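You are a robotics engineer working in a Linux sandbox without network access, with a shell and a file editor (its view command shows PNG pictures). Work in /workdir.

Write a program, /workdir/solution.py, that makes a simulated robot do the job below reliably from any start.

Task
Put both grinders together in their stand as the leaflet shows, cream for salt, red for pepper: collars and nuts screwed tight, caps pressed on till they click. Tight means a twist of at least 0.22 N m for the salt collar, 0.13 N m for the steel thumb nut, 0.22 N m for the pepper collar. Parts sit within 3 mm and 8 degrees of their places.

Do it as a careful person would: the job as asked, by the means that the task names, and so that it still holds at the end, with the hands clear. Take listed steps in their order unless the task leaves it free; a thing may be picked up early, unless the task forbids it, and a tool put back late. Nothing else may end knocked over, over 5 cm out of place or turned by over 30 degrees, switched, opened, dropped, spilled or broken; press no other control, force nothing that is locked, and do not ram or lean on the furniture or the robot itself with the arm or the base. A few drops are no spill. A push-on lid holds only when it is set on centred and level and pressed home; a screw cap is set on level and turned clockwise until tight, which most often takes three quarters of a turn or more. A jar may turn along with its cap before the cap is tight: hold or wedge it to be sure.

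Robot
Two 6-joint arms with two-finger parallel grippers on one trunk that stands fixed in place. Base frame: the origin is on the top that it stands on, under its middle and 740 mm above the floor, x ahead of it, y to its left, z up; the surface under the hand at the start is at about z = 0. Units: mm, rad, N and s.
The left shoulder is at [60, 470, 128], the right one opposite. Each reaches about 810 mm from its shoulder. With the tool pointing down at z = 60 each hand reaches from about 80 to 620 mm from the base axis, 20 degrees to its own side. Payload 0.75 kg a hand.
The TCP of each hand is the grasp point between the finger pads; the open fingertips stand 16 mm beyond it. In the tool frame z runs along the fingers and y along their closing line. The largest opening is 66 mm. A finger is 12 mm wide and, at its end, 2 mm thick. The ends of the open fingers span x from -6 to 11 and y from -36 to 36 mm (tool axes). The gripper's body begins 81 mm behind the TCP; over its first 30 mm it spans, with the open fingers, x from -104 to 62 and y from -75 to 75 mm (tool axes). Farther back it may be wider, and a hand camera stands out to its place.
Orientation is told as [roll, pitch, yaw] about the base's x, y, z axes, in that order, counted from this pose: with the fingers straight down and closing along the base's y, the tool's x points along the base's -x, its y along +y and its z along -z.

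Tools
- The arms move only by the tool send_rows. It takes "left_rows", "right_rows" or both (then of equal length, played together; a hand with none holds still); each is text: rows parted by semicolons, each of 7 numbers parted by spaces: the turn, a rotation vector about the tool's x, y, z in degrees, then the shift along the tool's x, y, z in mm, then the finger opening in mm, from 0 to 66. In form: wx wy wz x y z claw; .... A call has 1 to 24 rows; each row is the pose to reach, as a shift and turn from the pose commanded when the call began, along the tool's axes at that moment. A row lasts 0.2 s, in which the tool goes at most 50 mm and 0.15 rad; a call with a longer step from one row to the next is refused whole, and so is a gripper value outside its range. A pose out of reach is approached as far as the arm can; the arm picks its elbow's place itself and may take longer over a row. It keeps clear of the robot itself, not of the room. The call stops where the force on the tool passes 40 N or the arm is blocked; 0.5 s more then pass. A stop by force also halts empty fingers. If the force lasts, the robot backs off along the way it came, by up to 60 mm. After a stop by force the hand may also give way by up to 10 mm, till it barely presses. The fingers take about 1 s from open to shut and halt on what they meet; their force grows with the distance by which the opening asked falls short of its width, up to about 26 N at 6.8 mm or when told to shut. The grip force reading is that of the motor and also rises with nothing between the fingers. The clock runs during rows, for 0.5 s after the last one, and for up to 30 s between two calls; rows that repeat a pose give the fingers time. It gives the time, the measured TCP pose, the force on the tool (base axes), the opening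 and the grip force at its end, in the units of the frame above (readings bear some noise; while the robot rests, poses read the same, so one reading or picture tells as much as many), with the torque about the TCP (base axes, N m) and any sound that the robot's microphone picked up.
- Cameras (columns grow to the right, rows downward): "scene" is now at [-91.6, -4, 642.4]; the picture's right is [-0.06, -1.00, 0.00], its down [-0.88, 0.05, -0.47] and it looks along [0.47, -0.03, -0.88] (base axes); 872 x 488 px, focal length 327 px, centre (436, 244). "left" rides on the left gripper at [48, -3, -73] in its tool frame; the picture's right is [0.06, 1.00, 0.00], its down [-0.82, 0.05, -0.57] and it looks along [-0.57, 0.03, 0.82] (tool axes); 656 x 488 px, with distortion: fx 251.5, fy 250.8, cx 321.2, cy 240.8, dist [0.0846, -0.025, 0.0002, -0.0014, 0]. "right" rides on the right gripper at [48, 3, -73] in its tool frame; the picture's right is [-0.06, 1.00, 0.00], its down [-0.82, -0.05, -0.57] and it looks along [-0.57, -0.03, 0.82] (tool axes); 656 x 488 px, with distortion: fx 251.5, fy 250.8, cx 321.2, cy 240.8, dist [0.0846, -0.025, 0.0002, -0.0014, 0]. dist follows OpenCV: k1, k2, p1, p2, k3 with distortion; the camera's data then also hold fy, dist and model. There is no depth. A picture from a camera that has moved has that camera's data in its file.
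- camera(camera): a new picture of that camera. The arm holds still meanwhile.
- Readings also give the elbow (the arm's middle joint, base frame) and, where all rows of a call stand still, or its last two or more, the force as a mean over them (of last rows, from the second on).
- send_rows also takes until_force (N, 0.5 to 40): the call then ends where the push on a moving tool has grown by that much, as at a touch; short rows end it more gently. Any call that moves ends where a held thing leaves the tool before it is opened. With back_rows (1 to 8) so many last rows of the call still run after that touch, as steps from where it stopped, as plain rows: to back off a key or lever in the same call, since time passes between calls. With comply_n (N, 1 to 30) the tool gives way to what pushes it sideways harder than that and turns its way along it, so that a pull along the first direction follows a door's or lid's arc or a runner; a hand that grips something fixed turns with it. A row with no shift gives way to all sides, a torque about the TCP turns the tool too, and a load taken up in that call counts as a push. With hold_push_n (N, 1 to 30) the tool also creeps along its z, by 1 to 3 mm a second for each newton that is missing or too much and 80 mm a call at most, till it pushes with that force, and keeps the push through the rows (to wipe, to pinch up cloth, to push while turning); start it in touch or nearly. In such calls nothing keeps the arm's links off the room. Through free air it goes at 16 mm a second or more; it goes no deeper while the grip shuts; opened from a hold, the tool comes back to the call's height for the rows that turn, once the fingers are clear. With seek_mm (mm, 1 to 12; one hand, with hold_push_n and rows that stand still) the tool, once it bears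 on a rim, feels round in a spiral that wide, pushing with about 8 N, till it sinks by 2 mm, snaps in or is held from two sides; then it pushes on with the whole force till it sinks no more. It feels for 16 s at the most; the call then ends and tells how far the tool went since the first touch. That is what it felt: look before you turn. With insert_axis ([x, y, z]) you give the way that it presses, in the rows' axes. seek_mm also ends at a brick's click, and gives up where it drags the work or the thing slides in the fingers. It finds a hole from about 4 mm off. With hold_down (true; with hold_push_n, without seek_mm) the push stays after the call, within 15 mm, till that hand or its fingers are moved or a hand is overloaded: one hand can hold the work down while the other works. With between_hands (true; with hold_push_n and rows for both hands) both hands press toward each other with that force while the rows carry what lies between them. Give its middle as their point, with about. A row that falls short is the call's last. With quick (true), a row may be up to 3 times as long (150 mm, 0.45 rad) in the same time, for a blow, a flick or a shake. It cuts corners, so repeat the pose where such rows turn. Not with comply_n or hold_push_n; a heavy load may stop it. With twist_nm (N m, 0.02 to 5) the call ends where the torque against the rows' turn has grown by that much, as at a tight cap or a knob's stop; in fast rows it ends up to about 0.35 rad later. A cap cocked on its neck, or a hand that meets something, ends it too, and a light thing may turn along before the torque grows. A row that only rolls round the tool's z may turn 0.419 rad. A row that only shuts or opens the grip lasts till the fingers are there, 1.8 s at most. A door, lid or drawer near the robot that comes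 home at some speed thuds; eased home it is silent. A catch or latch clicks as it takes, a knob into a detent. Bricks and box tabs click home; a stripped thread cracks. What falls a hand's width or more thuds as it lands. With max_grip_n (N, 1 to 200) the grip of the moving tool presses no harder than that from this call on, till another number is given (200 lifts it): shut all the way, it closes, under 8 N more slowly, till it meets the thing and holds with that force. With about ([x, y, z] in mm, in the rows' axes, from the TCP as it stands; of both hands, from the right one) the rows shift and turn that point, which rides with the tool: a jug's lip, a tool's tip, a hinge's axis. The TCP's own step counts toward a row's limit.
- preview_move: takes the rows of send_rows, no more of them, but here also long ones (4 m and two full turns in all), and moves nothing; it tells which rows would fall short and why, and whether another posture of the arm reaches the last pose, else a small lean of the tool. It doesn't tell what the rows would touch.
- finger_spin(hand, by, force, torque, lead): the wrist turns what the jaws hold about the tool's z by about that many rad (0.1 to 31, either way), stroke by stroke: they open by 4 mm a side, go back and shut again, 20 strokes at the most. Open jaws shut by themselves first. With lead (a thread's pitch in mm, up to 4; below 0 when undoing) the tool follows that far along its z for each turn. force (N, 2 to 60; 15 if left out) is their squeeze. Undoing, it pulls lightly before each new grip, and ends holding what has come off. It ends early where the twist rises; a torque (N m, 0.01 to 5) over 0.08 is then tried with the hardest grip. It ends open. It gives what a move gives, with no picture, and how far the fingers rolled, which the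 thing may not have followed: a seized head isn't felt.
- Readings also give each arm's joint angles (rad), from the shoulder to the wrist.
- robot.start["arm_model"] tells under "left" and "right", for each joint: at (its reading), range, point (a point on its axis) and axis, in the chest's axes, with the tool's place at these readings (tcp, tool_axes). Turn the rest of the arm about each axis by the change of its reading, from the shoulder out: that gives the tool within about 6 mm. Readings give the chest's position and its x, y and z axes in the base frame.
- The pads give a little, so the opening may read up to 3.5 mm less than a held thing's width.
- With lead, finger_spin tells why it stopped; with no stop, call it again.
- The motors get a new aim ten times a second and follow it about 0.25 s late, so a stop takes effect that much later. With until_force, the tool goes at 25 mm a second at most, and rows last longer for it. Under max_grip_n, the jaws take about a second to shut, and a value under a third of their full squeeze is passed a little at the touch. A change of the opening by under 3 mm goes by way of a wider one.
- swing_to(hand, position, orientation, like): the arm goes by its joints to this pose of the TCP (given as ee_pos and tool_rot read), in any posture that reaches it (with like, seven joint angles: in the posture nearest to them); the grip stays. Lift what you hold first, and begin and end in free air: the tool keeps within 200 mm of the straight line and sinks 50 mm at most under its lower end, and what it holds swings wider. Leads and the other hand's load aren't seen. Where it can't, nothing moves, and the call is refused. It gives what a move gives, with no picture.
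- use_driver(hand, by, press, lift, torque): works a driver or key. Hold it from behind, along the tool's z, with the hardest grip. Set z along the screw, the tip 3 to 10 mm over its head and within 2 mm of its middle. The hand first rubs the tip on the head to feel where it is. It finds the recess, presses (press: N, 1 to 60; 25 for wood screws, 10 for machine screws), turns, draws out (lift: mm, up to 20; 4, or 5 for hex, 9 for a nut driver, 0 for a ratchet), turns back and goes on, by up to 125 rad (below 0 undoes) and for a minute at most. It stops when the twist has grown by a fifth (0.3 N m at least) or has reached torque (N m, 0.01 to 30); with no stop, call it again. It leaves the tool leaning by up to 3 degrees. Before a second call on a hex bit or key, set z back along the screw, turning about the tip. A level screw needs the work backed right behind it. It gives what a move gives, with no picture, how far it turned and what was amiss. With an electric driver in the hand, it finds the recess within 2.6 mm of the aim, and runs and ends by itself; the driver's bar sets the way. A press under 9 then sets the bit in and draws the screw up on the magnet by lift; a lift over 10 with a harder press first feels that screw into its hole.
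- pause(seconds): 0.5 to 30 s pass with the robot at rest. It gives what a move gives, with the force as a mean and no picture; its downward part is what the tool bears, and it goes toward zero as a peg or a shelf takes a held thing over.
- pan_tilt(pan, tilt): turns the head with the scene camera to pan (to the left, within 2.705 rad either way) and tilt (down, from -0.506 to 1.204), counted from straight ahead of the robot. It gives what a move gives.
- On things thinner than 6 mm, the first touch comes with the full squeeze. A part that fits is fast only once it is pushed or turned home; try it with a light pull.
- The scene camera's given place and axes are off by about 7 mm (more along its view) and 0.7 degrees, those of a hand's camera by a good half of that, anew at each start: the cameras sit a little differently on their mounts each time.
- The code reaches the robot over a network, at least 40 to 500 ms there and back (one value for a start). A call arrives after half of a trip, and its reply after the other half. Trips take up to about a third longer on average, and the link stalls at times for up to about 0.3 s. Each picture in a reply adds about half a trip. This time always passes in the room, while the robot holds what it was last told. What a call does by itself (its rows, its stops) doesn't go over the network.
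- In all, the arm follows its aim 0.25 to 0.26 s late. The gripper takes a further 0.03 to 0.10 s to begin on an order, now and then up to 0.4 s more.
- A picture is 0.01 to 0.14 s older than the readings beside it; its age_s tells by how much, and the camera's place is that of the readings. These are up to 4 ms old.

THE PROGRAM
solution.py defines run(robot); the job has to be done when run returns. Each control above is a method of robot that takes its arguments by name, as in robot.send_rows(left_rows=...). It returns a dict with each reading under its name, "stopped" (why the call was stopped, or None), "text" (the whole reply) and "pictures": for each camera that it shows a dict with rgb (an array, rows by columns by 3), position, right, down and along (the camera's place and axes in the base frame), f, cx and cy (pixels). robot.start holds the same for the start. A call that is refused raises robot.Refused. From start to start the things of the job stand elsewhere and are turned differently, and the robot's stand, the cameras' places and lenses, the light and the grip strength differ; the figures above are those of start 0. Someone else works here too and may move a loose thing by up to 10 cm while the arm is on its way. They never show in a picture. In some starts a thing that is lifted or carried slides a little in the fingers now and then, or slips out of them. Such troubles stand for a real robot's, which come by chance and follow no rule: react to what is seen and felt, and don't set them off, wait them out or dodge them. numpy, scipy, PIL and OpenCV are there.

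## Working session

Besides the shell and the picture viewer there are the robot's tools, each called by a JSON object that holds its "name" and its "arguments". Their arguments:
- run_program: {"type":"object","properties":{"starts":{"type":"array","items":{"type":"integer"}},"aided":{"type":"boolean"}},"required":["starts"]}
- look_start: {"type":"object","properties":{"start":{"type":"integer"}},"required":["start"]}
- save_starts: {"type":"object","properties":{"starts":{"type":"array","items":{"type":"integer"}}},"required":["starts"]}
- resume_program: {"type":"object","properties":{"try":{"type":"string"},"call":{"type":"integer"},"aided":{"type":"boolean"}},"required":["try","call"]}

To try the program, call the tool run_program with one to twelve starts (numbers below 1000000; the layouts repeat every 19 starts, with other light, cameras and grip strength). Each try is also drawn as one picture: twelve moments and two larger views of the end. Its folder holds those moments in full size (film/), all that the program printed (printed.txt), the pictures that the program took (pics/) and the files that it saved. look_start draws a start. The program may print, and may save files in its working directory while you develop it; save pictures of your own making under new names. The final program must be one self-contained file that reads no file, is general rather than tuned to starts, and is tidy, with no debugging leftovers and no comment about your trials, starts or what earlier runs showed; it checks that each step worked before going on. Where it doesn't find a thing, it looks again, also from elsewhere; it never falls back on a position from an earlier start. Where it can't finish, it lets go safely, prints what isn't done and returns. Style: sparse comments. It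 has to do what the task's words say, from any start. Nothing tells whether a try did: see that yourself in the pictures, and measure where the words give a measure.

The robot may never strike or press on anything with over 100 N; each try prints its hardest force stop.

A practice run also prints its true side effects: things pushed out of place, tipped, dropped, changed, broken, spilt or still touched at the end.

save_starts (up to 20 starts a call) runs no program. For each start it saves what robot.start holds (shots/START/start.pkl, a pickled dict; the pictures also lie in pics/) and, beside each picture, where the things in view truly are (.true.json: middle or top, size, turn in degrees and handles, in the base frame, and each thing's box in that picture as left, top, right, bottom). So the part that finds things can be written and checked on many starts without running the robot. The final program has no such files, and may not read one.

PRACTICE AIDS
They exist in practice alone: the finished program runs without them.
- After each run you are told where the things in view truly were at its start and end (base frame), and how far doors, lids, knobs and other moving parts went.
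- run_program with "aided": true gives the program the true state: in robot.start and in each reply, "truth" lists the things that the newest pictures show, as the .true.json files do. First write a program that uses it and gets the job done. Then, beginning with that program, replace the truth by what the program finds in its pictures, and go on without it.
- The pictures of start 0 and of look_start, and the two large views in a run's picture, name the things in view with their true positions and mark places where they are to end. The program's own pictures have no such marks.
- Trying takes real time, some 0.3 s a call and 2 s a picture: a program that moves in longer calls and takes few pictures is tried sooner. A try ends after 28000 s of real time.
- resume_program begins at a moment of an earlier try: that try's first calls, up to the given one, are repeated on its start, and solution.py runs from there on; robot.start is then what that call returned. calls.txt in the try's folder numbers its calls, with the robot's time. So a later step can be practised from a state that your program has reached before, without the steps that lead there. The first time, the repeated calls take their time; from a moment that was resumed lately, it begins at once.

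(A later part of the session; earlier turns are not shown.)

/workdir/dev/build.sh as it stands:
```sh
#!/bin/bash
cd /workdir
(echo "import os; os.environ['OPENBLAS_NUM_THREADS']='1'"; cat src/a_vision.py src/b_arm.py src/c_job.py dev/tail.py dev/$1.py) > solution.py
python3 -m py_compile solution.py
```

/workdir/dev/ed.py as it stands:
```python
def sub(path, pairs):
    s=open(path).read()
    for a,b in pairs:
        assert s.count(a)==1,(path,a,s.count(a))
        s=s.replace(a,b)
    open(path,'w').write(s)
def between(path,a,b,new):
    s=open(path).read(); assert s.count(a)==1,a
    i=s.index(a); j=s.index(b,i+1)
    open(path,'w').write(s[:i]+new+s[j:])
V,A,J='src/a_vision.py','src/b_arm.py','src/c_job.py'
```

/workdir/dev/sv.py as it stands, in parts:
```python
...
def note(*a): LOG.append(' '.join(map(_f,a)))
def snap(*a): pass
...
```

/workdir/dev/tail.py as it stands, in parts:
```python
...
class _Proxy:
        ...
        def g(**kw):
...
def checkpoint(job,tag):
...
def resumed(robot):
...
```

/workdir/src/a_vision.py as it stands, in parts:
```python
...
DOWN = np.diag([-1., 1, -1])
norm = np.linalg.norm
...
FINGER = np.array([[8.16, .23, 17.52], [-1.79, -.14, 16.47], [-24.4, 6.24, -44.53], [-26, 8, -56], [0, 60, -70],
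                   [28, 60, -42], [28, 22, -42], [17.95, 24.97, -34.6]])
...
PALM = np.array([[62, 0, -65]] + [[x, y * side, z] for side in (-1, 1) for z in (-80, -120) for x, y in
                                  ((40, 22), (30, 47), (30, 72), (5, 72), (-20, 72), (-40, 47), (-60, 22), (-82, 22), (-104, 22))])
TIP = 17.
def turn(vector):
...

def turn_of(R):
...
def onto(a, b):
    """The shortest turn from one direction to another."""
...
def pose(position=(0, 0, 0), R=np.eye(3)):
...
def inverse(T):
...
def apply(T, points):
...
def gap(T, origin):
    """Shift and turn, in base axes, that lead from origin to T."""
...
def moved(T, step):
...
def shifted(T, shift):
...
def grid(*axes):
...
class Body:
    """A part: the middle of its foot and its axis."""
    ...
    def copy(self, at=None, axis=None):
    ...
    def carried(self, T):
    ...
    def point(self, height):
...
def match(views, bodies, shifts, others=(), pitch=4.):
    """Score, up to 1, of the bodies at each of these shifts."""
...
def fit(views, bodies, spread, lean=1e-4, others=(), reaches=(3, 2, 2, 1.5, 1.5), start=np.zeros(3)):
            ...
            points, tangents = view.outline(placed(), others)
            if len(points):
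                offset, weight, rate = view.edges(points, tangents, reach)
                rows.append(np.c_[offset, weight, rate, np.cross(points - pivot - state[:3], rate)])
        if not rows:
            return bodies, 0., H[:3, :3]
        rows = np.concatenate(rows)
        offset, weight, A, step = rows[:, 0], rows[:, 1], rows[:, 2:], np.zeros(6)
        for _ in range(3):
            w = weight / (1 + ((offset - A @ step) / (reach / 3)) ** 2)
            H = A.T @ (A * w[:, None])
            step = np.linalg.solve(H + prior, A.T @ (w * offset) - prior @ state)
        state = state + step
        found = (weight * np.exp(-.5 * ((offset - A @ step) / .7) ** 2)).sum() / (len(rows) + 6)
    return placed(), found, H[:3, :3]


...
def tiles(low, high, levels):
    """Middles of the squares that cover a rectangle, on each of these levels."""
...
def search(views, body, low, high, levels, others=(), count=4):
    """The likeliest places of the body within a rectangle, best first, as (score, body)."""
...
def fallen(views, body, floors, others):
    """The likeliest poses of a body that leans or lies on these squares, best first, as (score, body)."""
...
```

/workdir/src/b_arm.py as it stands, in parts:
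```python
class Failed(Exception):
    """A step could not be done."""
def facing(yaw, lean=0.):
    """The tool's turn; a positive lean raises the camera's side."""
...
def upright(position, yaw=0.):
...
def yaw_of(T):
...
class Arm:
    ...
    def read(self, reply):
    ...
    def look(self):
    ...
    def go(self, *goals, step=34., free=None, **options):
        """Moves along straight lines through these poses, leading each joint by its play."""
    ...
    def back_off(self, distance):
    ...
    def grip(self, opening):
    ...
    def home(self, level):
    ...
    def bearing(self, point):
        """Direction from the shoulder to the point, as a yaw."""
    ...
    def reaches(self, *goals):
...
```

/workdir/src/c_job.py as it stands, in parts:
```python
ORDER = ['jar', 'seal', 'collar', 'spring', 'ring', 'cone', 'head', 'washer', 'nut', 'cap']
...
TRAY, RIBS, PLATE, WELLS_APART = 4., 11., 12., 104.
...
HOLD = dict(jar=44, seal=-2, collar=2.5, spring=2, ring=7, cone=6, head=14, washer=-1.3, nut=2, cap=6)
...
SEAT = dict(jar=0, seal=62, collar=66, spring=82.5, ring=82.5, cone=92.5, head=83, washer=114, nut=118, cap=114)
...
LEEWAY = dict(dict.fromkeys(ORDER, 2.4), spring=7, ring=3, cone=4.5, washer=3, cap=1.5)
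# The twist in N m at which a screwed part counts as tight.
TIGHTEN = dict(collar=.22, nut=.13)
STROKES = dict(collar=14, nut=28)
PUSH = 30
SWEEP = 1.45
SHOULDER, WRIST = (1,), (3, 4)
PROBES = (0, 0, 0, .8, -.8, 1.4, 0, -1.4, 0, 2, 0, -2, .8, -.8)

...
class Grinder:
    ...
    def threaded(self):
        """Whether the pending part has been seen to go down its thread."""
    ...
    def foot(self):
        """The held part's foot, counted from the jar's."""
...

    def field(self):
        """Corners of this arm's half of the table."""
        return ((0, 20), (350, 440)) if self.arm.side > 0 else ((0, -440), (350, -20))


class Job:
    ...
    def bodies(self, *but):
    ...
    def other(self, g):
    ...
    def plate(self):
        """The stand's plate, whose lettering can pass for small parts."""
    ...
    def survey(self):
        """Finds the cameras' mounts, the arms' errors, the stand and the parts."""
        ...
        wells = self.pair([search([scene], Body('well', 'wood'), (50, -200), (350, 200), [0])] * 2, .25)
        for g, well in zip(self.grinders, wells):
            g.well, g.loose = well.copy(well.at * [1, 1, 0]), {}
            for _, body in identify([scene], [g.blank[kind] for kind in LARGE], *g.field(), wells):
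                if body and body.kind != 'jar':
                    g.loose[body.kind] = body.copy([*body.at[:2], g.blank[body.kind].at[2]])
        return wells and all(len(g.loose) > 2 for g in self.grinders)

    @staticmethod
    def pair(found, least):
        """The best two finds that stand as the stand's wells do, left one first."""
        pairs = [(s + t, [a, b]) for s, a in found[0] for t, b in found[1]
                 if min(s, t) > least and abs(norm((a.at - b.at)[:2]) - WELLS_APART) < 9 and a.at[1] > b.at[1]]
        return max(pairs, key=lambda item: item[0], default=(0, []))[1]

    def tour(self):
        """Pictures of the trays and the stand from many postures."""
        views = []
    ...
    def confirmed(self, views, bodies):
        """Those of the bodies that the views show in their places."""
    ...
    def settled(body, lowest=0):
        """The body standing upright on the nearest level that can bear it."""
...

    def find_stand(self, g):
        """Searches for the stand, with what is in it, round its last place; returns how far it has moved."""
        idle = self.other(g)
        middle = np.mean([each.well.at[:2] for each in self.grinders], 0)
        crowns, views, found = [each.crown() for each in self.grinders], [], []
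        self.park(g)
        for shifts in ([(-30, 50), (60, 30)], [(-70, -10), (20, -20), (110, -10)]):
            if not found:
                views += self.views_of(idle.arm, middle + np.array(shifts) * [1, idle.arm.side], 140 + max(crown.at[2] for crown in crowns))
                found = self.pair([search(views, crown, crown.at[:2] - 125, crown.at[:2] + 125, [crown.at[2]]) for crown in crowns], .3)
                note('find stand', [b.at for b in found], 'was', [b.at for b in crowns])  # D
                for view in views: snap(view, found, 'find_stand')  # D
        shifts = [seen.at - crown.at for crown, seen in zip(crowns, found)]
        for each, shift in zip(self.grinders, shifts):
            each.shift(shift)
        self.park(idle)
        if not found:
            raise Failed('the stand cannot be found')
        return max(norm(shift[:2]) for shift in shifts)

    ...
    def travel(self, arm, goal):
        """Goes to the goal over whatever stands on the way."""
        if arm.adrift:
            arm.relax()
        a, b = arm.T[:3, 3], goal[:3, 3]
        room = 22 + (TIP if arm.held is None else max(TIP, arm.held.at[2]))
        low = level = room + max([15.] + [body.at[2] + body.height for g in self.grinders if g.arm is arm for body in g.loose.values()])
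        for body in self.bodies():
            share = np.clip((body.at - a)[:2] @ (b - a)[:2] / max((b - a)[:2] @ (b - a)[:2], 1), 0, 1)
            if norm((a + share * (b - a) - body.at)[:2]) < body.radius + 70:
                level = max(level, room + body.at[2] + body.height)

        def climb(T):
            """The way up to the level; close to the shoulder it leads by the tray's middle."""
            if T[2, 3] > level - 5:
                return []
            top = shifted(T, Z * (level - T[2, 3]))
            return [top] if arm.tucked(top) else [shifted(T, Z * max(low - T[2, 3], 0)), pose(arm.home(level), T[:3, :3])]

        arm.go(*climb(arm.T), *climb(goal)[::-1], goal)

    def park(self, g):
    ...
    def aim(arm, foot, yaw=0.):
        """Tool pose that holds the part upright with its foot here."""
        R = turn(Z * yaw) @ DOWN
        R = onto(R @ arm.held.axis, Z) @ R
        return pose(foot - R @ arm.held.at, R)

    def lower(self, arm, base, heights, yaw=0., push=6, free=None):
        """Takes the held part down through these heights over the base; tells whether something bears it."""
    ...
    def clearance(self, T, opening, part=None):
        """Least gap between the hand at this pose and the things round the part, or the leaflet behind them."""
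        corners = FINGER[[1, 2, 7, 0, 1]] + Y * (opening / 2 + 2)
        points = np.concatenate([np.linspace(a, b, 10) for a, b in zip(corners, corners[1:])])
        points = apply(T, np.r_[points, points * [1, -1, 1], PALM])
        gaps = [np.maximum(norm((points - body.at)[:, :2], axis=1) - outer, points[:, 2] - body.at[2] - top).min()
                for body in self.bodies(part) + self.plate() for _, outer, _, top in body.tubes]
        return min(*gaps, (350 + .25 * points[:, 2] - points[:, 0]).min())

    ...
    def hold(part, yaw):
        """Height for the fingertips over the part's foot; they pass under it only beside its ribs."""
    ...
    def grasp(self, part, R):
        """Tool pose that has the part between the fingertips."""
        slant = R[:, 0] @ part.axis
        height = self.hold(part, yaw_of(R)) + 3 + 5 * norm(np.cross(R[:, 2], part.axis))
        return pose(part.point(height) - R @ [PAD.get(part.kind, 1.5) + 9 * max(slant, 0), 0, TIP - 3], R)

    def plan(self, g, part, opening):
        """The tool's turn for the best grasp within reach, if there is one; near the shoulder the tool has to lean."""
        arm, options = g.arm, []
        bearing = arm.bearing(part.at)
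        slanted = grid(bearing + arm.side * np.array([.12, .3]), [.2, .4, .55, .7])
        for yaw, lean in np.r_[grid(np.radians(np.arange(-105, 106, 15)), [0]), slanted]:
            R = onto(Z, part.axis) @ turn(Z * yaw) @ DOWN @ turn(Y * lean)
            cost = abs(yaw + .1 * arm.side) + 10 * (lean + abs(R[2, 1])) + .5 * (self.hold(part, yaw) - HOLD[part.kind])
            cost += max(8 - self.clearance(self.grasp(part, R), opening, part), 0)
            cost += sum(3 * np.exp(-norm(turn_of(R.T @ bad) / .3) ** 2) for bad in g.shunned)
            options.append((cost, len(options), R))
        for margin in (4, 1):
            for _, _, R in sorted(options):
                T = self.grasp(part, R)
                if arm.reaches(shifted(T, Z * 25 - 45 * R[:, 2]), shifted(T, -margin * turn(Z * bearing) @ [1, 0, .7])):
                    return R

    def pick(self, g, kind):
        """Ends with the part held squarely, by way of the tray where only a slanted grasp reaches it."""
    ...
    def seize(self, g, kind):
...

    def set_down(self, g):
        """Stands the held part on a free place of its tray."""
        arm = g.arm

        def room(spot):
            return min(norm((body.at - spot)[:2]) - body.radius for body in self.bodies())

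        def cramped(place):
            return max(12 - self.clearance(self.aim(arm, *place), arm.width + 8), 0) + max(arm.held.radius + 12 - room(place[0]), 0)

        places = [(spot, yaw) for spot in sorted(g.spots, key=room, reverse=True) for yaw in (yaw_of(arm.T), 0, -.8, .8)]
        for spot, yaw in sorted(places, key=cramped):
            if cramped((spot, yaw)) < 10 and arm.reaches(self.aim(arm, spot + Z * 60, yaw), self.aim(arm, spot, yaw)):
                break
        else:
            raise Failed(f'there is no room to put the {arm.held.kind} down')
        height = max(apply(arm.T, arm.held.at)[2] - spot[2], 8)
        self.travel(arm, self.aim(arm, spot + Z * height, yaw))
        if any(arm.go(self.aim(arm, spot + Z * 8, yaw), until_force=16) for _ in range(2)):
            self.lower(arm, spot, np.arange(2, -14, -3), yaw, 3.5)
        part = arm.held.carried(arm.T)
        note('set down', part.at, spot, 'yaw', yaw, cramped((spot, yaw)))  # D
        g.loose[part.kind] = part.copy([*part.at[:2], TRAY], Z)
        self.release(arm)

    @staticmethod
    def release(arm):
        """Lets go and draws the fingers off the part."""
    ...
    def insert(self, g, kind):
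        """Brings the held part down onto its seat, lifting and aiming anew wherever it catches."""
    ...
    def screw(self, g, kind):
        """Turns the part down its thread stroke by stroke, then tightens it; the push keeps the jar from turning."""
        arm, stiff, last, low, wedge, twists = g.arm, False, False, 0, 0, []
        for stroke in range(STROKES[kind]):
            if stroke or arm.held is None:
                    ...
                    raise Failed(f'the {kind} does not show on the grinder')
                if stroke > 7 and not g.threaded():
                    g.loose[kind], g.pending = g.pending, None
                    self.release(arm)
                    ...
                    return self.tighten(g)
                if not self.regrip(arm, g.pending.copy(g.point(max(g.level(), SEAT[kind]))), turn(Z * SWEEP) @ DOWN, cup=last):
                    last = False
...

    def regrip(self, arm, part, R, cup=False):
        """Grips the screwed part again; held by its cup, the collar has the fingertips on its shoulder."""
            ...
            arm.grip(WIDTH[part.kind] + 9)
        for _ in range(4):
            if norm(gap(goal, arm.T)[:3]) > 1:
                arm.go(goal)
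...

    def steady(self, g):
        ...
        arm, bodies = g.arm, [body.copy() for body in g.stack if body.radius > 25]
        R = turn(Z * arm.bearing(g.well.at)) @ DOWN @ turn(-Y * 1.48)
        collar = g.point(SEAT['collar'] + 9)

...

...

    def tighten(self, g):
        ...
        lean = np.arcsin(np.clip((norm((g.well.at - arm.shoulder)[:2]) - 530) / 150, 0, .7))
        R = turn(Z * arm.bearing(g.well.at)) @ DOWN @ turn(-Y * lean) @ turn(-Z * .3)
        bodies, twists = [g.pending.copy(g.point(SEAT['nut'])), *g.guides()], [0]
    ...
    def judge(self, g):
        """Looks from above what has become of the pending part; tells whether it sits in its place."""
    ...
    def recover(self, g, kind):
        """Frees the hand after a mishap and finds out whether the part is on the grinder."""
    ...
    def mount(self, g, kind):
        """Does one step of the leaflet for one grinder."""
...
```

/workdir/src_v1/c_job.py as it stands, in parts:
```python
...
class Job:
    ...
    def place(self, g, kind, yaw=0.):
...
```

View /workdir/pics/a.png

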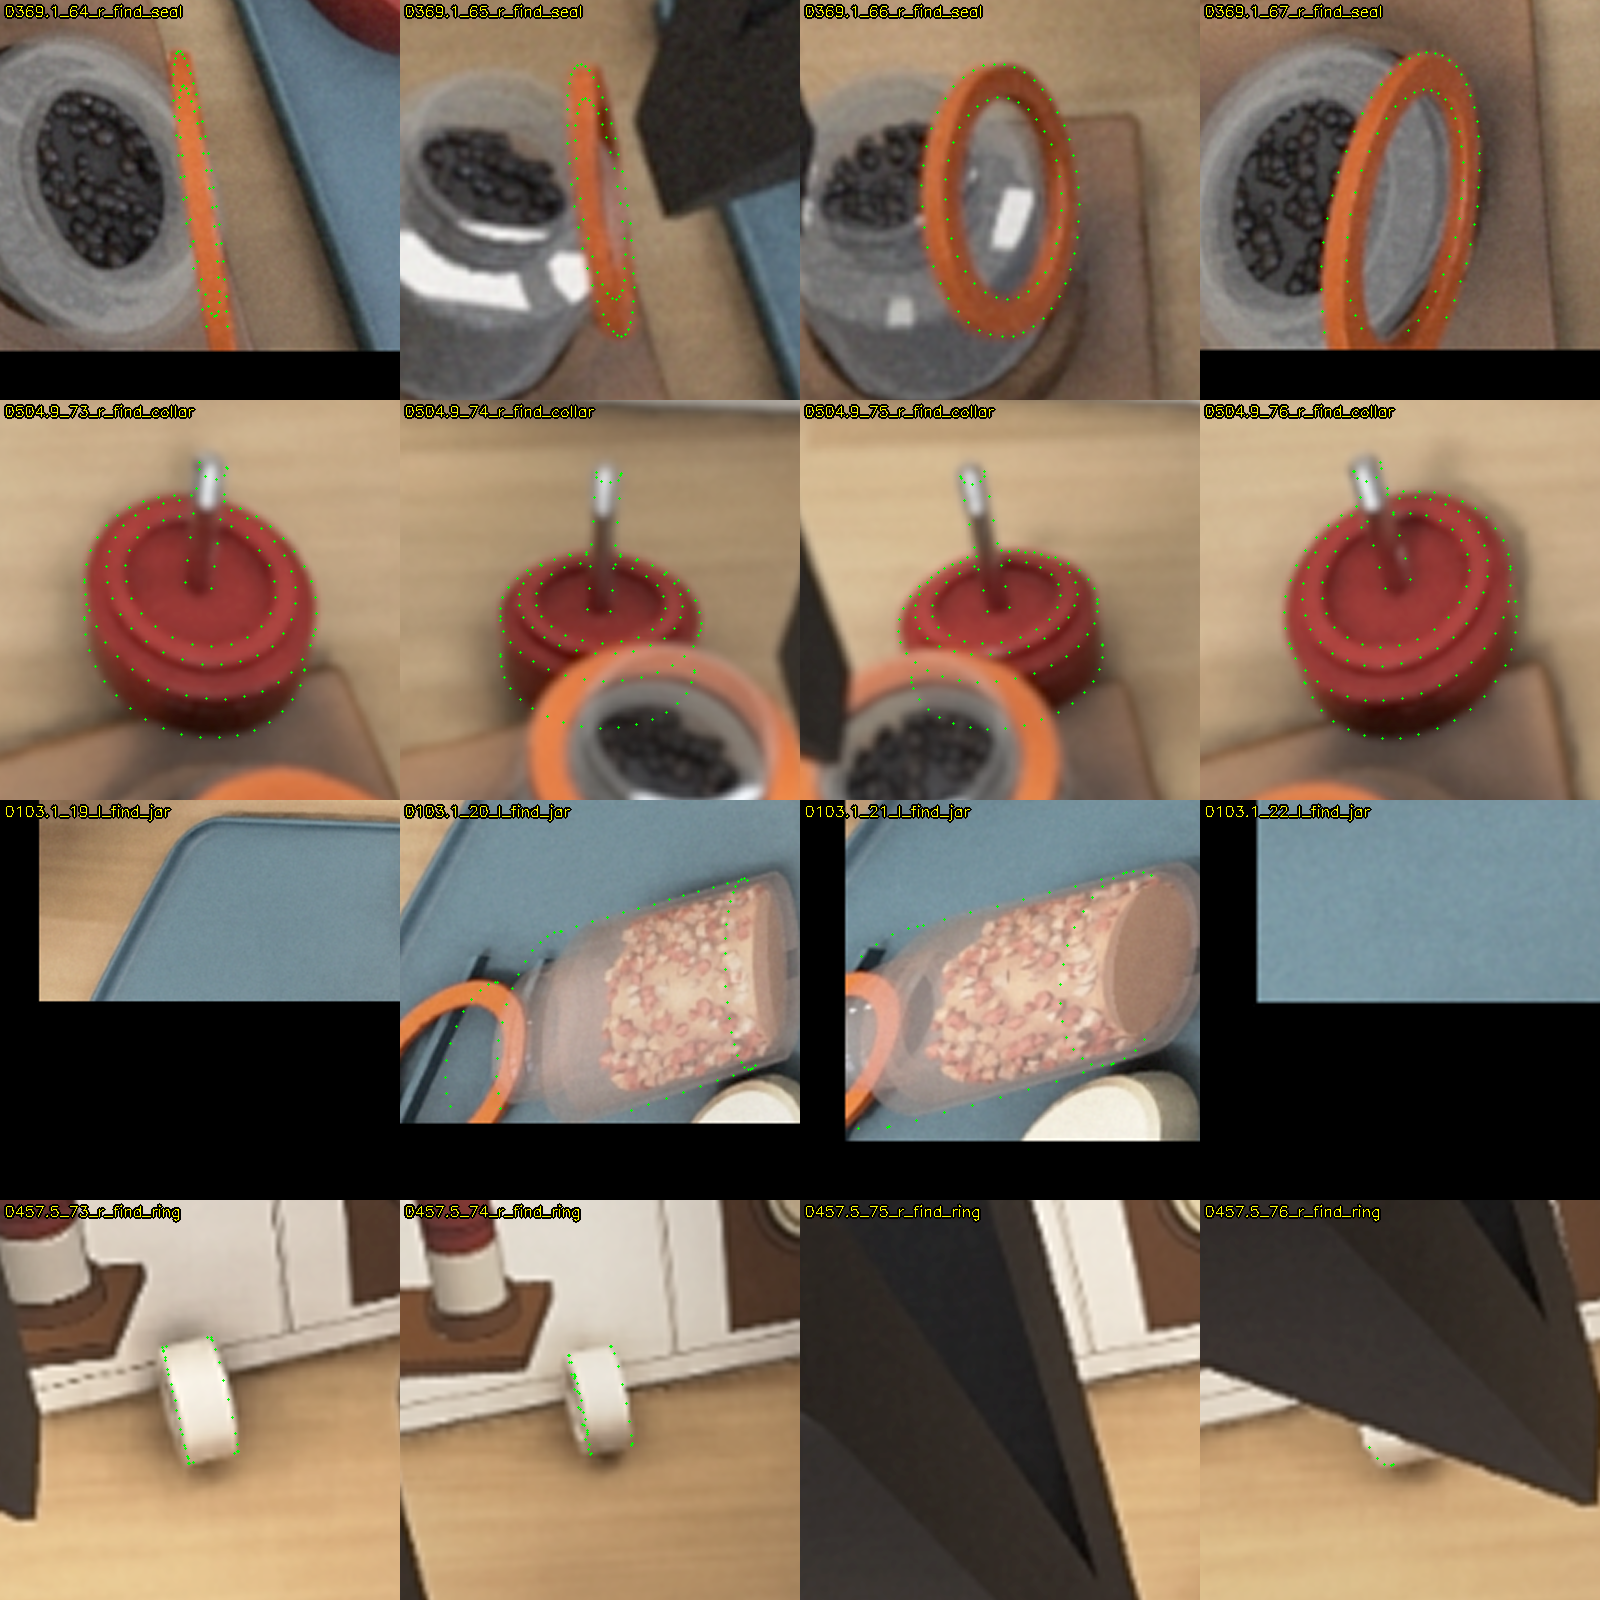

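```bash
cd /workdir; python3 - <<'E'
import sys; sys.path.insert(0,'dev')
from ed import *
between(J,"    @staticmethod\n    def settled(","    def find_stand(",'''    def settled(self, body, lowest=0):
        """The body standing upright on the nearest level that can bear it, unless it clearly leans or lies higher."""
        z = max(body.at[2], lowest)
        if z > 15 or body.axis[2] < .99:
            return body
        raised = PLATE if any(norm((body.at - g.well.at)[:2]) < 80 for g in self.grinders) else RIBS if HOLD[body.kind] < 0 else TRAY
        return body.copy([*body.at[:2], raised if z > 7.5 else TRAY if z > 1.2 else 0], Z)

    def views_of(self, arm, places, level):
        """Pictures from above these places, or from as near as the arm gets."""
        views, home, arm.opening = [], arm.home(level), 66
        for x, y in places:
            wish = np.array([np.clip(x, 90, 300), np.clip(y * arm.side, -40, 380) * arm.side, level])
            goals = (upright(wish + share * (home - wish)) for share in (0, .2, .4, .7))
            self.travel(arm, next((goal for goal in goals if arm.reaches(goal)), upright(home)))
            views.append(arm.look())
        return views

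    def candidates(self, g, kind):
        """Yields places where the part may be: as last seen, round about there, then anywhere on this side."""
        arm, blank = g.arm, g.blank[kind]
        if kind in g.loose:
            yield g.loose[kind]
            g.hint = g.loose.pop(kind).at[:2]
        areas = [(*g.field(430), grid([110, 240], np.array([110, 220, 330]) * arm.side))]
        if g.hint is not None:
            areas.insert(0, (g.hint - 125, g.hint + 125, g.hint + np.array([[50, 45], [-40, 45], [-60, -45], [40, -45]])))
        views = []
        for low, high, places in areas:
            views += self.views_of(arm, places, 150 if blank.radius < 12 else 190)
            others = self.confirmed(views, list(g.loose.values())) + self.bodies(*g.loose.values())
            found = search(views, blank, low, high, {TRAY, blank.at[2]}, others + self.plate())
            note('find', kind, [(round(float(s), 2), b.at) for s, b in found])  # D
            if not found or found[0][0] < SURE.get(kind, .6):
                stand = g.well.at[:2]
                floors = np.r_[tiles(low, high, [TRAY / 2]), tiles(stand - 100, stand + 100, [PLATE]),
                               tiles(stand - 40, stand + 40, np.arange(PLATE + 8, PLATE + g.top() + 4, 8))]
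                found = sorted(found + fallen(views, blank, floors, others), key=lambda item: -item[0])
                note('fallen', kind, [(round(float(s), 2), b.at, round(float(b.bottom)), b.axis.round(2).tolist()) for s, b in found[:4]])  # D
            for view in views[-len(places):]: snap(view, [b for _, b in found[:1]], 'find_' + kind)  # D
            for score, body in found[:3]:
                if score > .55 * SURE.get(kind, .6):
                    yield self.settled(body)

''')
sub(J,[
("""    def field(self):
        \"\"\"Corners of this arm's half of the table.\"\"\"
        return ((0, 20), (350, 440)) if self.arm.side > 0 else ((0, -440), (350, -20))
""","""    def field(self, depth=350):
        \"\"\"Corners of this arm's half of the table.\"\"\"
        return ((0, 20), (depth, 440)) if self.arm.side > 0 else ((0, -440), (depth, -20))
"""),
("# The twist in N m at which","# Scores from which a find is trusted, where they differ from the usual one.\nSURE = dict(jar=.42, spring=.5, seal=.7)\n# The twist in N m at which"),
("PUSH = 30\n","PUSH = 30\n# How far the tool may lean either way close over the table.\nLEANS = (.6, -.75)\n"),
("""        room = 22 + (TIP if arm.held is None else max(TIP, arm.held.at[2]))
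""","""        room = 22 + (TIP if arm.held is None else max(TIP, a[2] - arm.held.carried(arm.T).bottom))
        palm = np.concatenate([apply(moved(arm.T, share * gap(goal, arm.T) * [1, 1, 0, 1, 1, 1]), PALM) for share in np.linspace(0, 1, 12)])
"""),
("""                level = max(level, room + body.at[2] + body.height)
""","""                level = max(level, room + body.at[2] + body.height)
            over = palm[norm((palm - body.at)[:, :2], axis=1) < body.radius + 22, 2] - a[2]
            level = max(level, 15 + body.at[2] + body.height - over.min(initial=np.inf))
"""),
("""        \"\"\"Tool pose that holds the part upright with its foot here.\"\"\"
        R = turn(Z * yaw) @ DOWN
        R = onto(R @ arm.held.axis, Z) @ R
""","""        \"\"\"Tool pose that has the part's foot here and holds it as upright as the tool's lean allows.\"\"\"
        righting = turn_of(onto(facing(yaw) @ arm.held.axis, Z))
        most = abs(LEANS[int(arm.held.axis[0] < 0)])
        R = turn(righting * most / max(norm(righting), most)) @ facing(yaw)
"""),
("""        points = apply(T, np.r_[points, points * [1, -1, 1], PALM])
""","""        points, table = apply(T, np.r_[points, points * [1, -1, 1], PALM]), apply(T, PALM)[:, 2].min() - TRAY
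"""),
("return min(*gaps, (350","return min(*gaps, table, (350"),
("""        \"\"\"Least gap between the hand at this pose and the things round the part, or the leaflet behind them.\"\"\"
""","""        \"\"\"Least gap between the hand at this pose and the things round the part, the table or the leaflet.\"\"\"
"""),
("""        slant = R[:, 0] @ part.axis
        height =""","""        if R[:, 2] @ part.axis > -.74:
            # A toppled part is taken across its widest ring.
            _, radius, bottom, top = max(part.tubes, key=lambda tube: tube[1])
            T = pose(part.point((bottom + top) / 2) - R @ [2.5, 0, TIP - min(.6 * radius, 8)], R)
            return shifted(T, Z * max(part.bottom + 1 - apply(T, FINGER[:2])[:, 2].min(), 0))
        slant = R[:, 0] @ part.axis
        height ="""),
("""        for yaw, lean in np.r_[grid(np.radians(np.arange(-105, 106, 15)), [0]), slanted]:
            R = onto(Z, part.axis) @ turn(Z * yaw) @ DOWN @ turn(Y * lean)
            cost = abs(yaw + .1 * arm.side) + 10 * (lean + abs(R[2, 1])) + .5 * (self.hold(part, yaw) - HOLD[part.kind])
""","""        turns = [onto(Z, part.axis) @ facing(*way) for way in np.r_[grid(np.radians(np.arange(-105, 106, 15)), [0]), slanted]]
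        if part.axis[2] < .95:
            heading = np.arctan2(part.axis[1], part.axis[0])
            turns += [facing(heading + np.pi * (lean < 0), share * lean) for lean in LEANS for share in (1, .8, .6, .3)]
        for R in (R for R in turns if R[2, 2] < -.7):
            yaw, slant = yaw_of(R), np.arccos(np.clip(-R[:, 2] @ part.axis, -1, 1))
            cost = abs(yaw + .1 * arm.side) + 10 * (slant + abs(R[2, 1])) + .5 * (self.hold(part, yaw) - HOLD[part.kind])
"""),
("""        for _ in range(3):
            self.seize(g, kind)""","""        for _ in range(4):
            self.seize(g, kind)"""),
("turn(Z * SWEEP) @ DOWN","facing(SWEEP)"),
("turn(Z * arm.bearing(g.well.at)) @ DOWN @ turn(-Y * 1.48)","facing(arm.bearing(g.well.at), -1.48)"),
("turn(Z * arm.bearing(g.well.at)) @ DOWN @ turn(-Y * lean) @","facing(arm.bearing(g.well.at), -lean) @"),
])
between(J,"    def set_down(self, g):","    @staticmethod\n    def release",'''    def set_down(self, g):
        """Puts the held part on a free place of its tray, well away from the stand; a tilted one tips onto its foot."""
        arm = g.arm
        sunk = -Z * arm.held.carried(self.aim(arm, 0 * Z)).bottom

        def cramped(place):
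            room = min(norm((body.at - place[0])[:2]) - body.radius for body in self.bodies())
            return max(15 - self.clearance(self.aim(arm, *place), arm.width + 8), 0) + max(arm.held.radius + 15 - room, 0)

        spots = sorted(g.spots, key=lambda spot: -norm(spot - g.well.at))
        for spot, yaw in sorted(((spot + sunk, yaw) for spot in spots for yaw in (yaw_of(arm.T), 0, -.8, .8, -1.5, 1.5)), key=cramped):
            if cramped((spot, yaw)) < 14 and arm.reaches(self.aim(arm, spot + Z * 60, yaw), self.aim(arm, spot, yaw)):
                break
        else:
            raise Failed(f'there is no room to put the {arm.held.kind} down')
        height = max(apply(arm.T, arm.held.at)[2] - spot[2], 25)
        self.travel(arm, self.aim(arm, spot + Z * height, yaw))
        if any(arm.go(self.aim(arm, spot + Z * 8, yaw), until_force=16) for _ in range(2)):
            self.lower(arm, spot, np.arange(2, -14, -3), yaw, 3.5)
        part = arm.held.carried(arm.T)
        note('set down', part.at, spot, 'yaw', yaw, cramped((spot, yaw)), 'tilt', np.arccos(part.axis[2]))  # D
        g.loose[part.kind] = part.copy([*part.at[:2], TRAY], Z)
        self.release(arm)

''')
E
python3 - <<'E'
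import numpy as np,sys
exec(''.join(open(f).read() for f in('src/a_vision.py','src/b_arm.py','src/c_job.py')))
class A: pass
for lean in (.6,-.75):
    R=facing(np.pi*(lean<0),lean); a=A(); a.held=Body('jar','salt',(0,0,30),X).carried(inverse(pose((0,0,0),R)))
    T=Job.aim(a,0*Z); print(lean,'back',(-R[:,2]).round(2),a.held.axis.round(2),'set: camera side z',T[2,0].round(2),'lean',np.arccos(-T[2,2]).round(2),'tilt',np.arccos(a.held.carried(T).axis[2]).round(2))
E
```

```text
0.6 back [ 0.56 -0.    0.83] [-0.83  0.   -0.56] set: camera side z -0.68 lean 0.75 tilt 0.22
-0.75 back [ 0.68 -0.    0.73] [ 0.73 -0.   -0.68] set: camera side z 0.56 lean 0.6 tilt 0.22
```

```bash
cd /workdir; python3 - <<'E'
import glob,re
R=[]
for f in sorted(glob.glob('runs/02[479]_*/notes.txt')):
    for name in('salt','pepper'):
        z=[float(m[1].split()[2]) for l in open(f) if (m:=re.match(rf'\d+ measure {name} nut \[(.*?)\]',l))]
        if len(z)>1: R.append((max(z[:2]),f[5:16],name))
print(sorted(R)[:5],len(R))
import sys; sys.path.insert(0,'dev')
from ed import *
sub(J,[
("""        g.loose[part.kind] = part.copy([*part.at[:2], TRAY], Z)
""","""        if part.axis[2] > .55:
            g.loose[part.kind] = part.copy([*part.at[:2], TRAY], Z)
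        else:
            g.loose[part.kind] = part.copy([*part.at[:2], TRAY + part.radius], part.axis * [1, 1, 0] / norm(part.axis[:2]))
"""),
("""                if stroke > 7 and not g.threaded():
""","""                if kind == 'nut' and len(g.levels) == 2 and max(g.levels) < SEAT[kind] + 2.5:
                    self.take_off(g)
                    raise Failed('the nut is upside down')
                if stroke > 7 and not g.threaded():
"""),
("""    def regrip(self, arm""",'''    def take_off(self, g):
        """Lays back a nut that has slid over the thread, as it does when upside down."""
        self.regrip(g.arm, g.pending, facing(0))
        g.pending = None
        self.set_down(g)
        nut = g.loose['nut']
        g.loose['nut'] = nut.copy(nut.point(nut.height), [-.01, 0, -1])

    def regrip(self, arm'''),
])
E
cat > dev/x12.py <<'E'
def _redo(job,g,kind):
    g.shunned=[]
    for attempt in range(2):
        try:
            if attempt: job.recover(g,kind)
            job.pick(g,kind); note('LAB OK',kind,g.arm.held.axis); return True
        except Failed as e: note('MISHAP',e)
    note('LAB FAIL',kind); g.arm.held=None; g.arm.opening=66
def run(robot):
    robot,job=resumed(robot)
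    rng=np.random.default_rng(int(abs(robot.start['left_ee_pos'][0])*10)); flip=int(rng.integers(2))
    if job is None:
        job=Job(robot); job.survey(); job.grinders[1].arm.grip(66); checkpoint(job,'survey')
    for i,kind in enumerate(ORDER):
        g=job.grinders[(i//2+flip)%2]; arm=g.arm
        try:
            g.hint=None; g.shunned=[]; home=g.loose[kind].at.copy(); job.pick(g,kind)
            if kind=='nut':
                job.set_down(g)
                for _ in range(2):
                    nut=g.loose['nut']; g.loose['nut']=nut.copy(nut.point(nut.height),[-.01,0,-1]); note('LAB flip')
                    if not _redo(job,g,kind): break
                    job.set_down(g)
                continue
            if kind=='seal':
                at=g.point(100)+np.r_[rng.normal(0,14,2),0]; job.travel(arm,job.aim(arm,at))
            elif kind in('washer','cone') or kind in('cap','ring') and rng.random()<.4:
                at=g.point(60)+np.r_[rng.normal(0,30),arm.side*45,0]; job.travel(arm,job.aim(arm,at))
            else:
                at=max(g.spots,key=lambda s:norm(s-g.well.at))*[1,1,0]+[-15,0,45 if kind!='jar' else 75]
                job.travel(arm,upright(at+Z*60)); arm.go(pose(at+Z*15,facing(rng.uniform(-1,1),-1.05)))
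            g.hint=apply(arm.T,arm.held.at)[:2]; arm.held=None; note('LAB drop',g.name,kind,at); arm.grip(min(arm.width+10,66)); arm.back_off(40)
            if _redo(job,g,kind):
                if kind=='jar':
                    job.insert(g,kind); job.release(arm); note('LAB judge',job.judge(g)); g.stack.append(g.pending.copy(g.point(0))); g.pending=None
                    o=job.other(g); job.park(g); job.mount(o,kind)
                else:
                    keep=g.spots; g.spots=[home*[1,1,0]+Z*TRAY]*(kind not in('seal','washer') and home[0]>100) or [s for s in keep if s[0]<200]+[np.array([190,300*arm.side,4.]),np.array([200,200*arm.side,4.]),np.array([100,280*arm.side,4.])]
                    try: job.set_down(g)
                    finally: g.spots=keep
        except Failed as e:
            note('LAB ERROR',kind,e); arm.held=None; arm.grip(66)
        job.park(g); checkpoint(job,kind)
E
dev/build.sh x12
```

```text
[(119.6, '024_start58', 'salt'), (123.1, '024_start63', 'pepper'), (123.3, '029_start21', 'pepper'), (123.5, '029_start21', 'salt'), (123.5, '029_start22', 'pepper')] 57
```

{"name": "run_program", "arguments": {"starts": [75,80,92]}}

```text
start 75: the program crashed; ended at 119 s after 62 calls; force stops 0; side effects: none; picture: runs/030_start75/film.png
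truly, at the start (base frame, mm): grinder stand middle [180.0, -20.0, 15.0], turned -90.0 degrees; rock salt jar middle [246.0, 301.0, 43.0], turned -94.0 degrees; jar seal middle [151.0, 308.0, 13.0], turned -94.0 degrees; burr spring middle [50.0, 157.0, 9.0], turned -94.0 degrees; ring burr middle [125.0, 152.0, 11.0], turned -94.0 degrees; cone burr middle [90.0, 194.0, 11.0], turned -94.0 degrees; salt twist head middle [234.0, 146.0, 21.0], turned -94.0 degrees; nylon washer middle [56.0, 237.0, 13.0], turned -94.0 degrees; peppercorn jar middle [244.0, -345.0, 43.0], turned -89.0 degrees; jar seal middle [149.0, -348.0, 13.0], turned -89.0 degrees; burr spring middle [55.0, -192.0, 9.0], turned -89.0 degrees; ring burr middle [130.0, -190.0, 11.0], turned -89.0 degrees; cone burr middle [93.0, -231.0, 11.0], turned -89.0 degrees; pepper twist head middle [240.0, -189.0, 21.0], turned -89.0 degrees; nylon washer middle [57.0, -272.0, 13.0], turned -89.0 degrees; salt collar middle [240.0, 224.0, 34.0], turned -94.0 degrees
truly, at the end (base frame, mm): grinder stand middle [180.0, -20.0, 15.0], turned -90.0 degrees; rock salt jar middle [246.0, 301.0, 43.0], turned -94.0 degrees; jar seal middle [151.0, 308.0, 13.0], turned -94.0 degrees; burr spring middle [50.0, 157.0, 9.0], turned -94.0 degrees; ring burr middle [125.0, 152.0, 11.0], turned -94.0 degrees; cone burr middle [90.0, 194.0, 11.0], turned -94.0 degrees; salt twist head middle [234.0, 146.0, 21.0], turned -94.0 degrees; nylon washer middle [56.0, 237.0, 13.0], turned -94.0 degrees; peppercorn jar middle [227.0, -339.0, 30.0], turned -114.0 degrees; jar seal middle [149.0, -348.0, 13.0], turned -89.0 degrees; burr spring middle [55.0, -192.0, 9.0], turned -89.0 degrees; ring burr middle [130.0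, -190.0, 11.0], turned -89.0 degrees; cone burr middle [93.0, -231.0, 11.0], turned -89.0 degrees; pepper twist head middle [240.0, -189.0, 21.0], turned -89.0 degrees; nylon washer middle [57.0, -272.0, 13.0], turned -89.0 degrees; salt collar middle [240.0, 224.0, 34.0], turned -94.0 degrees
Traceback (most recent call last):
  File "solution.py", line 1722, in run
    if _redo(job,g,kind):
       ~~~~~^^^^^^^^^^^^
  File "solution.py", line 1695, in _redo
    job.pick(g,kind); note('LAB OK',kind,g.arm.held.axis); return True
    ~~~~~~~~^^^^^^^^
  File "solution.py", line 1146, in pick
    self.seize(g, kind)
    ~~~~~~~~~~^^^^^^^^^
  File "solution.py", line 1179, in seize
    part, R = self.approach(g, kind, opening)
              ~~~~~~~~~~~~~^^^^^^^^^^^^^^^^^^
  File "solution.py", line 1155, in approach
    for part in self.candidates(g, kind):
                ~~~~~~~~~~~~~~~^^^^^^^^^
  File "solution.py", line 1010, in candidates
    found = search(views, blank, low, high, {TRAY, blank.at[2]}, others + self.plate())
  File "solution.py", line 368, in search
    for at in tiles(low, high, levels):
              ~~~~~^^^^^^^^^^^^^^^^^^^
  File "solution.py", line 360, in tiles
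    return grid(*(np.arange(a + 20, b + 20, 42) for a, b in zip(low, high)), levels)
  File "solution.py", line 92, in grid
    return np.stack(np.meshgrid(*axes, indexing='ij'), -1).reshape(-1, len(axes)).astype(float)
           ~~~~~~~~~~~~~~~~~~~~~~~~~~~~~~~~~~~~~~~~~~~~~~~~~~~~~~~~~~~~~~~~~~~~~~~~~~~~~^^^^^^^
TypeError: float() argument must be a string or a real number, not 'set'

start 80: the program crashed; ended at 105 s after 63 calls; force stops 0; side effects: none; picture: runs/030_start80/film.png
truly, at the start (base frame, mm): grinder stand middle [187.0, -7.0, 15.0], turned -96.0 degrees; rock salt jar middle [250.0, 318.0, 43.0], turned -90.0 degrees; jar seal middle [155.0, 318.0, 13.0], turned -90.0 degrees; ring burr middle [140.0, 160.0, 11.0], turned -90.0 degrees; cone burr middle [102.0, 200.0, 11.0], turned -90.0 degrees; salt twist head middle [250.0, 162.0, 21.0], turned -90.0 degrees; nylon washer middle [65.0, 240.0, 13.0], turned -90.0 degrees; peppercorn jar middle [236.0, -349.0, 43.0], turned -92.0 degrees; jar seal middle [141.0, -346.0, 13.0], turned -92.0 degrees; ring burr middle [131.0, -187.0, 11.0], turned -92.0 degrees; cone burr middle [92.0, -226.0, 11.0], turned -92.0 degrees; pepper twist head middle [241.0, -193.0, 21.0], turned -92.0 degrees; nylon washer middle [53.0, -265.0, 13.0], turned -92.0 degrees; salt collar middle [250.0, 240.0, 34.0], turned -90.0 degrees; steel thumb nut middle [65.0, 318.0, 10.0], turned -90.0 degrees; salt dust cap middle [165.0, 240.0, 15.0], turned -90.0 degrees
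truly, at the end (base frame, mm): grinder stand middle [187.0, -7.0, 15.0], turned -96.0 degrees; rock salt jar middle [250.0, 318.0, 43.0], turned -90.0 degrees; jar seal middle [155.0, 318.0, 13.0], turned -90.0 degrees; ring burr middle [140.0, 160.0, 11.0], turned -90.0 degrees; cone burr middle [102.0, 200.0, 11.0], turned -90.0 degrees; salt twist head middle [250.0, 162.0, 21.0], turned -90.0 degrees; nylon washer middle [65.0, 240.0, 13.0], turned -90.0 degrees; peppercorn jar middle [214.0, -353.0, 30.0], turned -87.0 degrees; jar seal middle [141.0, -346.0, 13.0], turned -92.0 degrees; ring burr middle [131.0, -187.0, 11.0], turned -92.0 degrees; cone burr middle [92.0, -226.0, 11.0], turned -92.0 degrees; pepper twist head middle [241.0, -193.0, 21.0], turned -92.0 degrees; nylon washer middle [53.0, -265.0, 13.0], turned -92.0 degrees; salt collar middle [250.0, 240.0, 34.0], turned -90.0 degrees; steel thumb nut middle [65.0, 318.0, 10.0], turned -90.0 degrees; salt dust cap middle [165.0, 240.0, 15.0], turned -90.0 degrees
Traceback (most recent call last):
  File "solution.py", line 1722, in run
    if _redo(job,g,kind):
       ~~~~~^^^^^^^^^^^^
  File "solution.py", line 1695, in _redo
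    job.pick(g,kind); note('LAB OK',kind,g.arm.held.axis); return True
    ~~~~~~~~^^^^^^^^
  File "solution.py", line 1146, in pick
    self.seize(g, kind)
    ~~~~~~~~~~^^^^^^^^^
  File "solution.py", line 1179, in seize
    part, R = self.approach(g, kind, opening)
              ~~~~~~~~~~~~~^^^^^^^^^^^^^^^^^^
  File "solution.py", line 1155, in approach
    for part in self.candidates(g, kind):
                ~~~~~~~~~~~~~~~^^^^^^^^^
  File "solution.py", line 1010, in candidates
    found = search(views, blank, low, high, {TRAY, blank.at[2]}, others + self.plate())
  File "solution.py", line 368, in search
    for at in tiles(low, high, levels):
              ~~~~~^^^^^^^^^^^^^^^^^^^
  File "solution.py", line 360, in tiles
    return grid(*(np.arange(a + 20, b + 20, 42) for a, b in zip(low, high)), levels)
  File "solution.py", line 92, in grid
    return np.stack(np.meshgrid(*axes, indexing='ij'), -1).reshape(-1, len(axes)).astype(float)
           ~~~~~~~~~~~~~~~~~~~~~~~~~~~~~~~~~~~~~~~~~~~~~~~~~~~~~~~~~~~~~~~~~~~~~~~~~~~~~^^^^^^^
TypeError: float() argument must be a string or a real number, not 'set'

start 92: the program crashed; ended at 124 s after 77 calls; force stops 0; side effects: none; picture: runs/030_start92/film.png
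truly, at the start (base frame, mm): grinder stand middle [180.0, -20.0, 15.0], turned -90.0 degrees; rock salt jar middle [243.0, 310.0, 43.0], turned -90.0 degrees; jar seal middle [148.0, 309.0, 13.0], turned -90.0 degrees; ring burr middle [134.0, 151.0, 11.0], turned -90.0 degrees; cone burr middle [95.0, 191.0, 11.0], turned -90.0 degrees; salt twist head middle [244.0, 154.0, 21.0], turned -90.0 degrees; nylon washer middle [58.0, 231.0, 13.0], turned -90.0 degrees; peppercorn jar middle [255.0, -341.0, 43.0], turned -90.0 degrees; jar seal middle [160.0, -342.0, 13.0], turned -90.0 degrees; burr spring middle [69.0, -184.0, 9.0], turned -90.0 degrees; ring burr middle [144.0, -184.0, 11.0], turned -90.0 degrees; cone burr middle [106.0, -224.0, 11.0], turned -90.0 degrees; pepper twist head middle [254.0, -185.0, 21.0], turned -90.0 degrees; nylon washer middle [69.0, -264.0, 13.0], turned -90.0 degrees; salt collar middle [243.0, 232.0, 34.0], turned -90.0 degrees; steel thumb nut middle [58.0, 309.0, 10.0], turned -90.0 degrees
truly, at the end (base frame, mm): grinder stand middle [180.0, -20.0, 15.0], turned -90.0 degrees; rock salt jar middle [223.0, 317.0, 30.0], turned -142.0 degrees; jar seal middle [179.0, 33.0, 28.0], turned -93.0 degrees; ring burr middle [134.0, 151.0, 11.0], turned -90.0 degrees; cone burr middle [96.0, 191.0, 11.0], turned -90.0 degrees; salt twist head middle [244.0, 154.0, 21.0], turned -90.0 degrees; nylon washer middle [58.0, 231.0, 13.0], turned -90.0 degrees; peppercorn jar middle [255.0, -341.0, 43.0], turned -90.0 degrees; jar seal middle [160.0, -342.0, 13.0], turned -90.0 degrees; burr spring middle [69.0, -184.0, 9.0], turned -90.0 degrees; ring burr middle [144.0, -184.0, 11.0], turned -90.0 degrees; cone burr middle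 [106.0, -224.0, 11.0], turned -90.0 degrees; pepper twist head middle [254.0, -185.0, 21.0], turned -90.0 degrees; nylon washer middle [69.0, -264.0, 13.0], turned -90.0 degrees; salt collar middle [243.0, 232.0, 34.0], turned -90.0 degrees; steel thumb nut middle [58.0, 309.0, 10.0], turned -90.0 degrees
Traceback (most recent call last):
  File "solution.py", line 1722, in run
    if _redo(job,g,kind):
       ~~~~~^^^^^^^^^^^^
  File "solution.py", line 1695, in _redo
    job.pick(g,kind); note('LAB OK',kind,g.arm.held.axis); return True
    ~~~~~~~~^^^^^^^^
  File "solution.py", line 1146, in pick
    self.seize(g, kind)
    ~~~~~~~~~~^^^^^^^^^
  File "solution.py", line 1179, in seize
    part, R = self.approach(g, kind, opening)
              ~~~~~~~~~~~~~^^^^^^^^^^^^^^^^^^
  File "solution.py", line 1155, in approach
    for part in self.candidates(g, kind):
                ~~~~~~~~~~~~~~~^^^^^^^^^
  File "solution.py", line 1010, in candidates
    found = search(views, blank, low, high, {TRAY, blank.at[2]}, others + self.plate())
  File "solution.py", line 368, in search
    for at in tiles(low, high, levels):
              ~~~~~^^^^^^^^^^^^^^^^^^^
  File "solution.py", line 360, in tiles
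    return grid(*(np.arange(a + 20, b + 20, 42) for a, b in zip(low, high)), levels)
  File "solution.py", line 92, in grid
    return np.stack(np.meshgrid(*axes, indexing='ij'), -1).reshape(-1, len(axes)).astype(float)
           ~~~~~~~~~~~~~~~~~~~~~~~~~~~~~~~~~~~~~~~~~~~~~~~~~~~~~~~~~~~~~~~~~~~~~~~~~~~~~^^^^^^^
TypeError: float() argument must be a string or a real number, not 'set'
```

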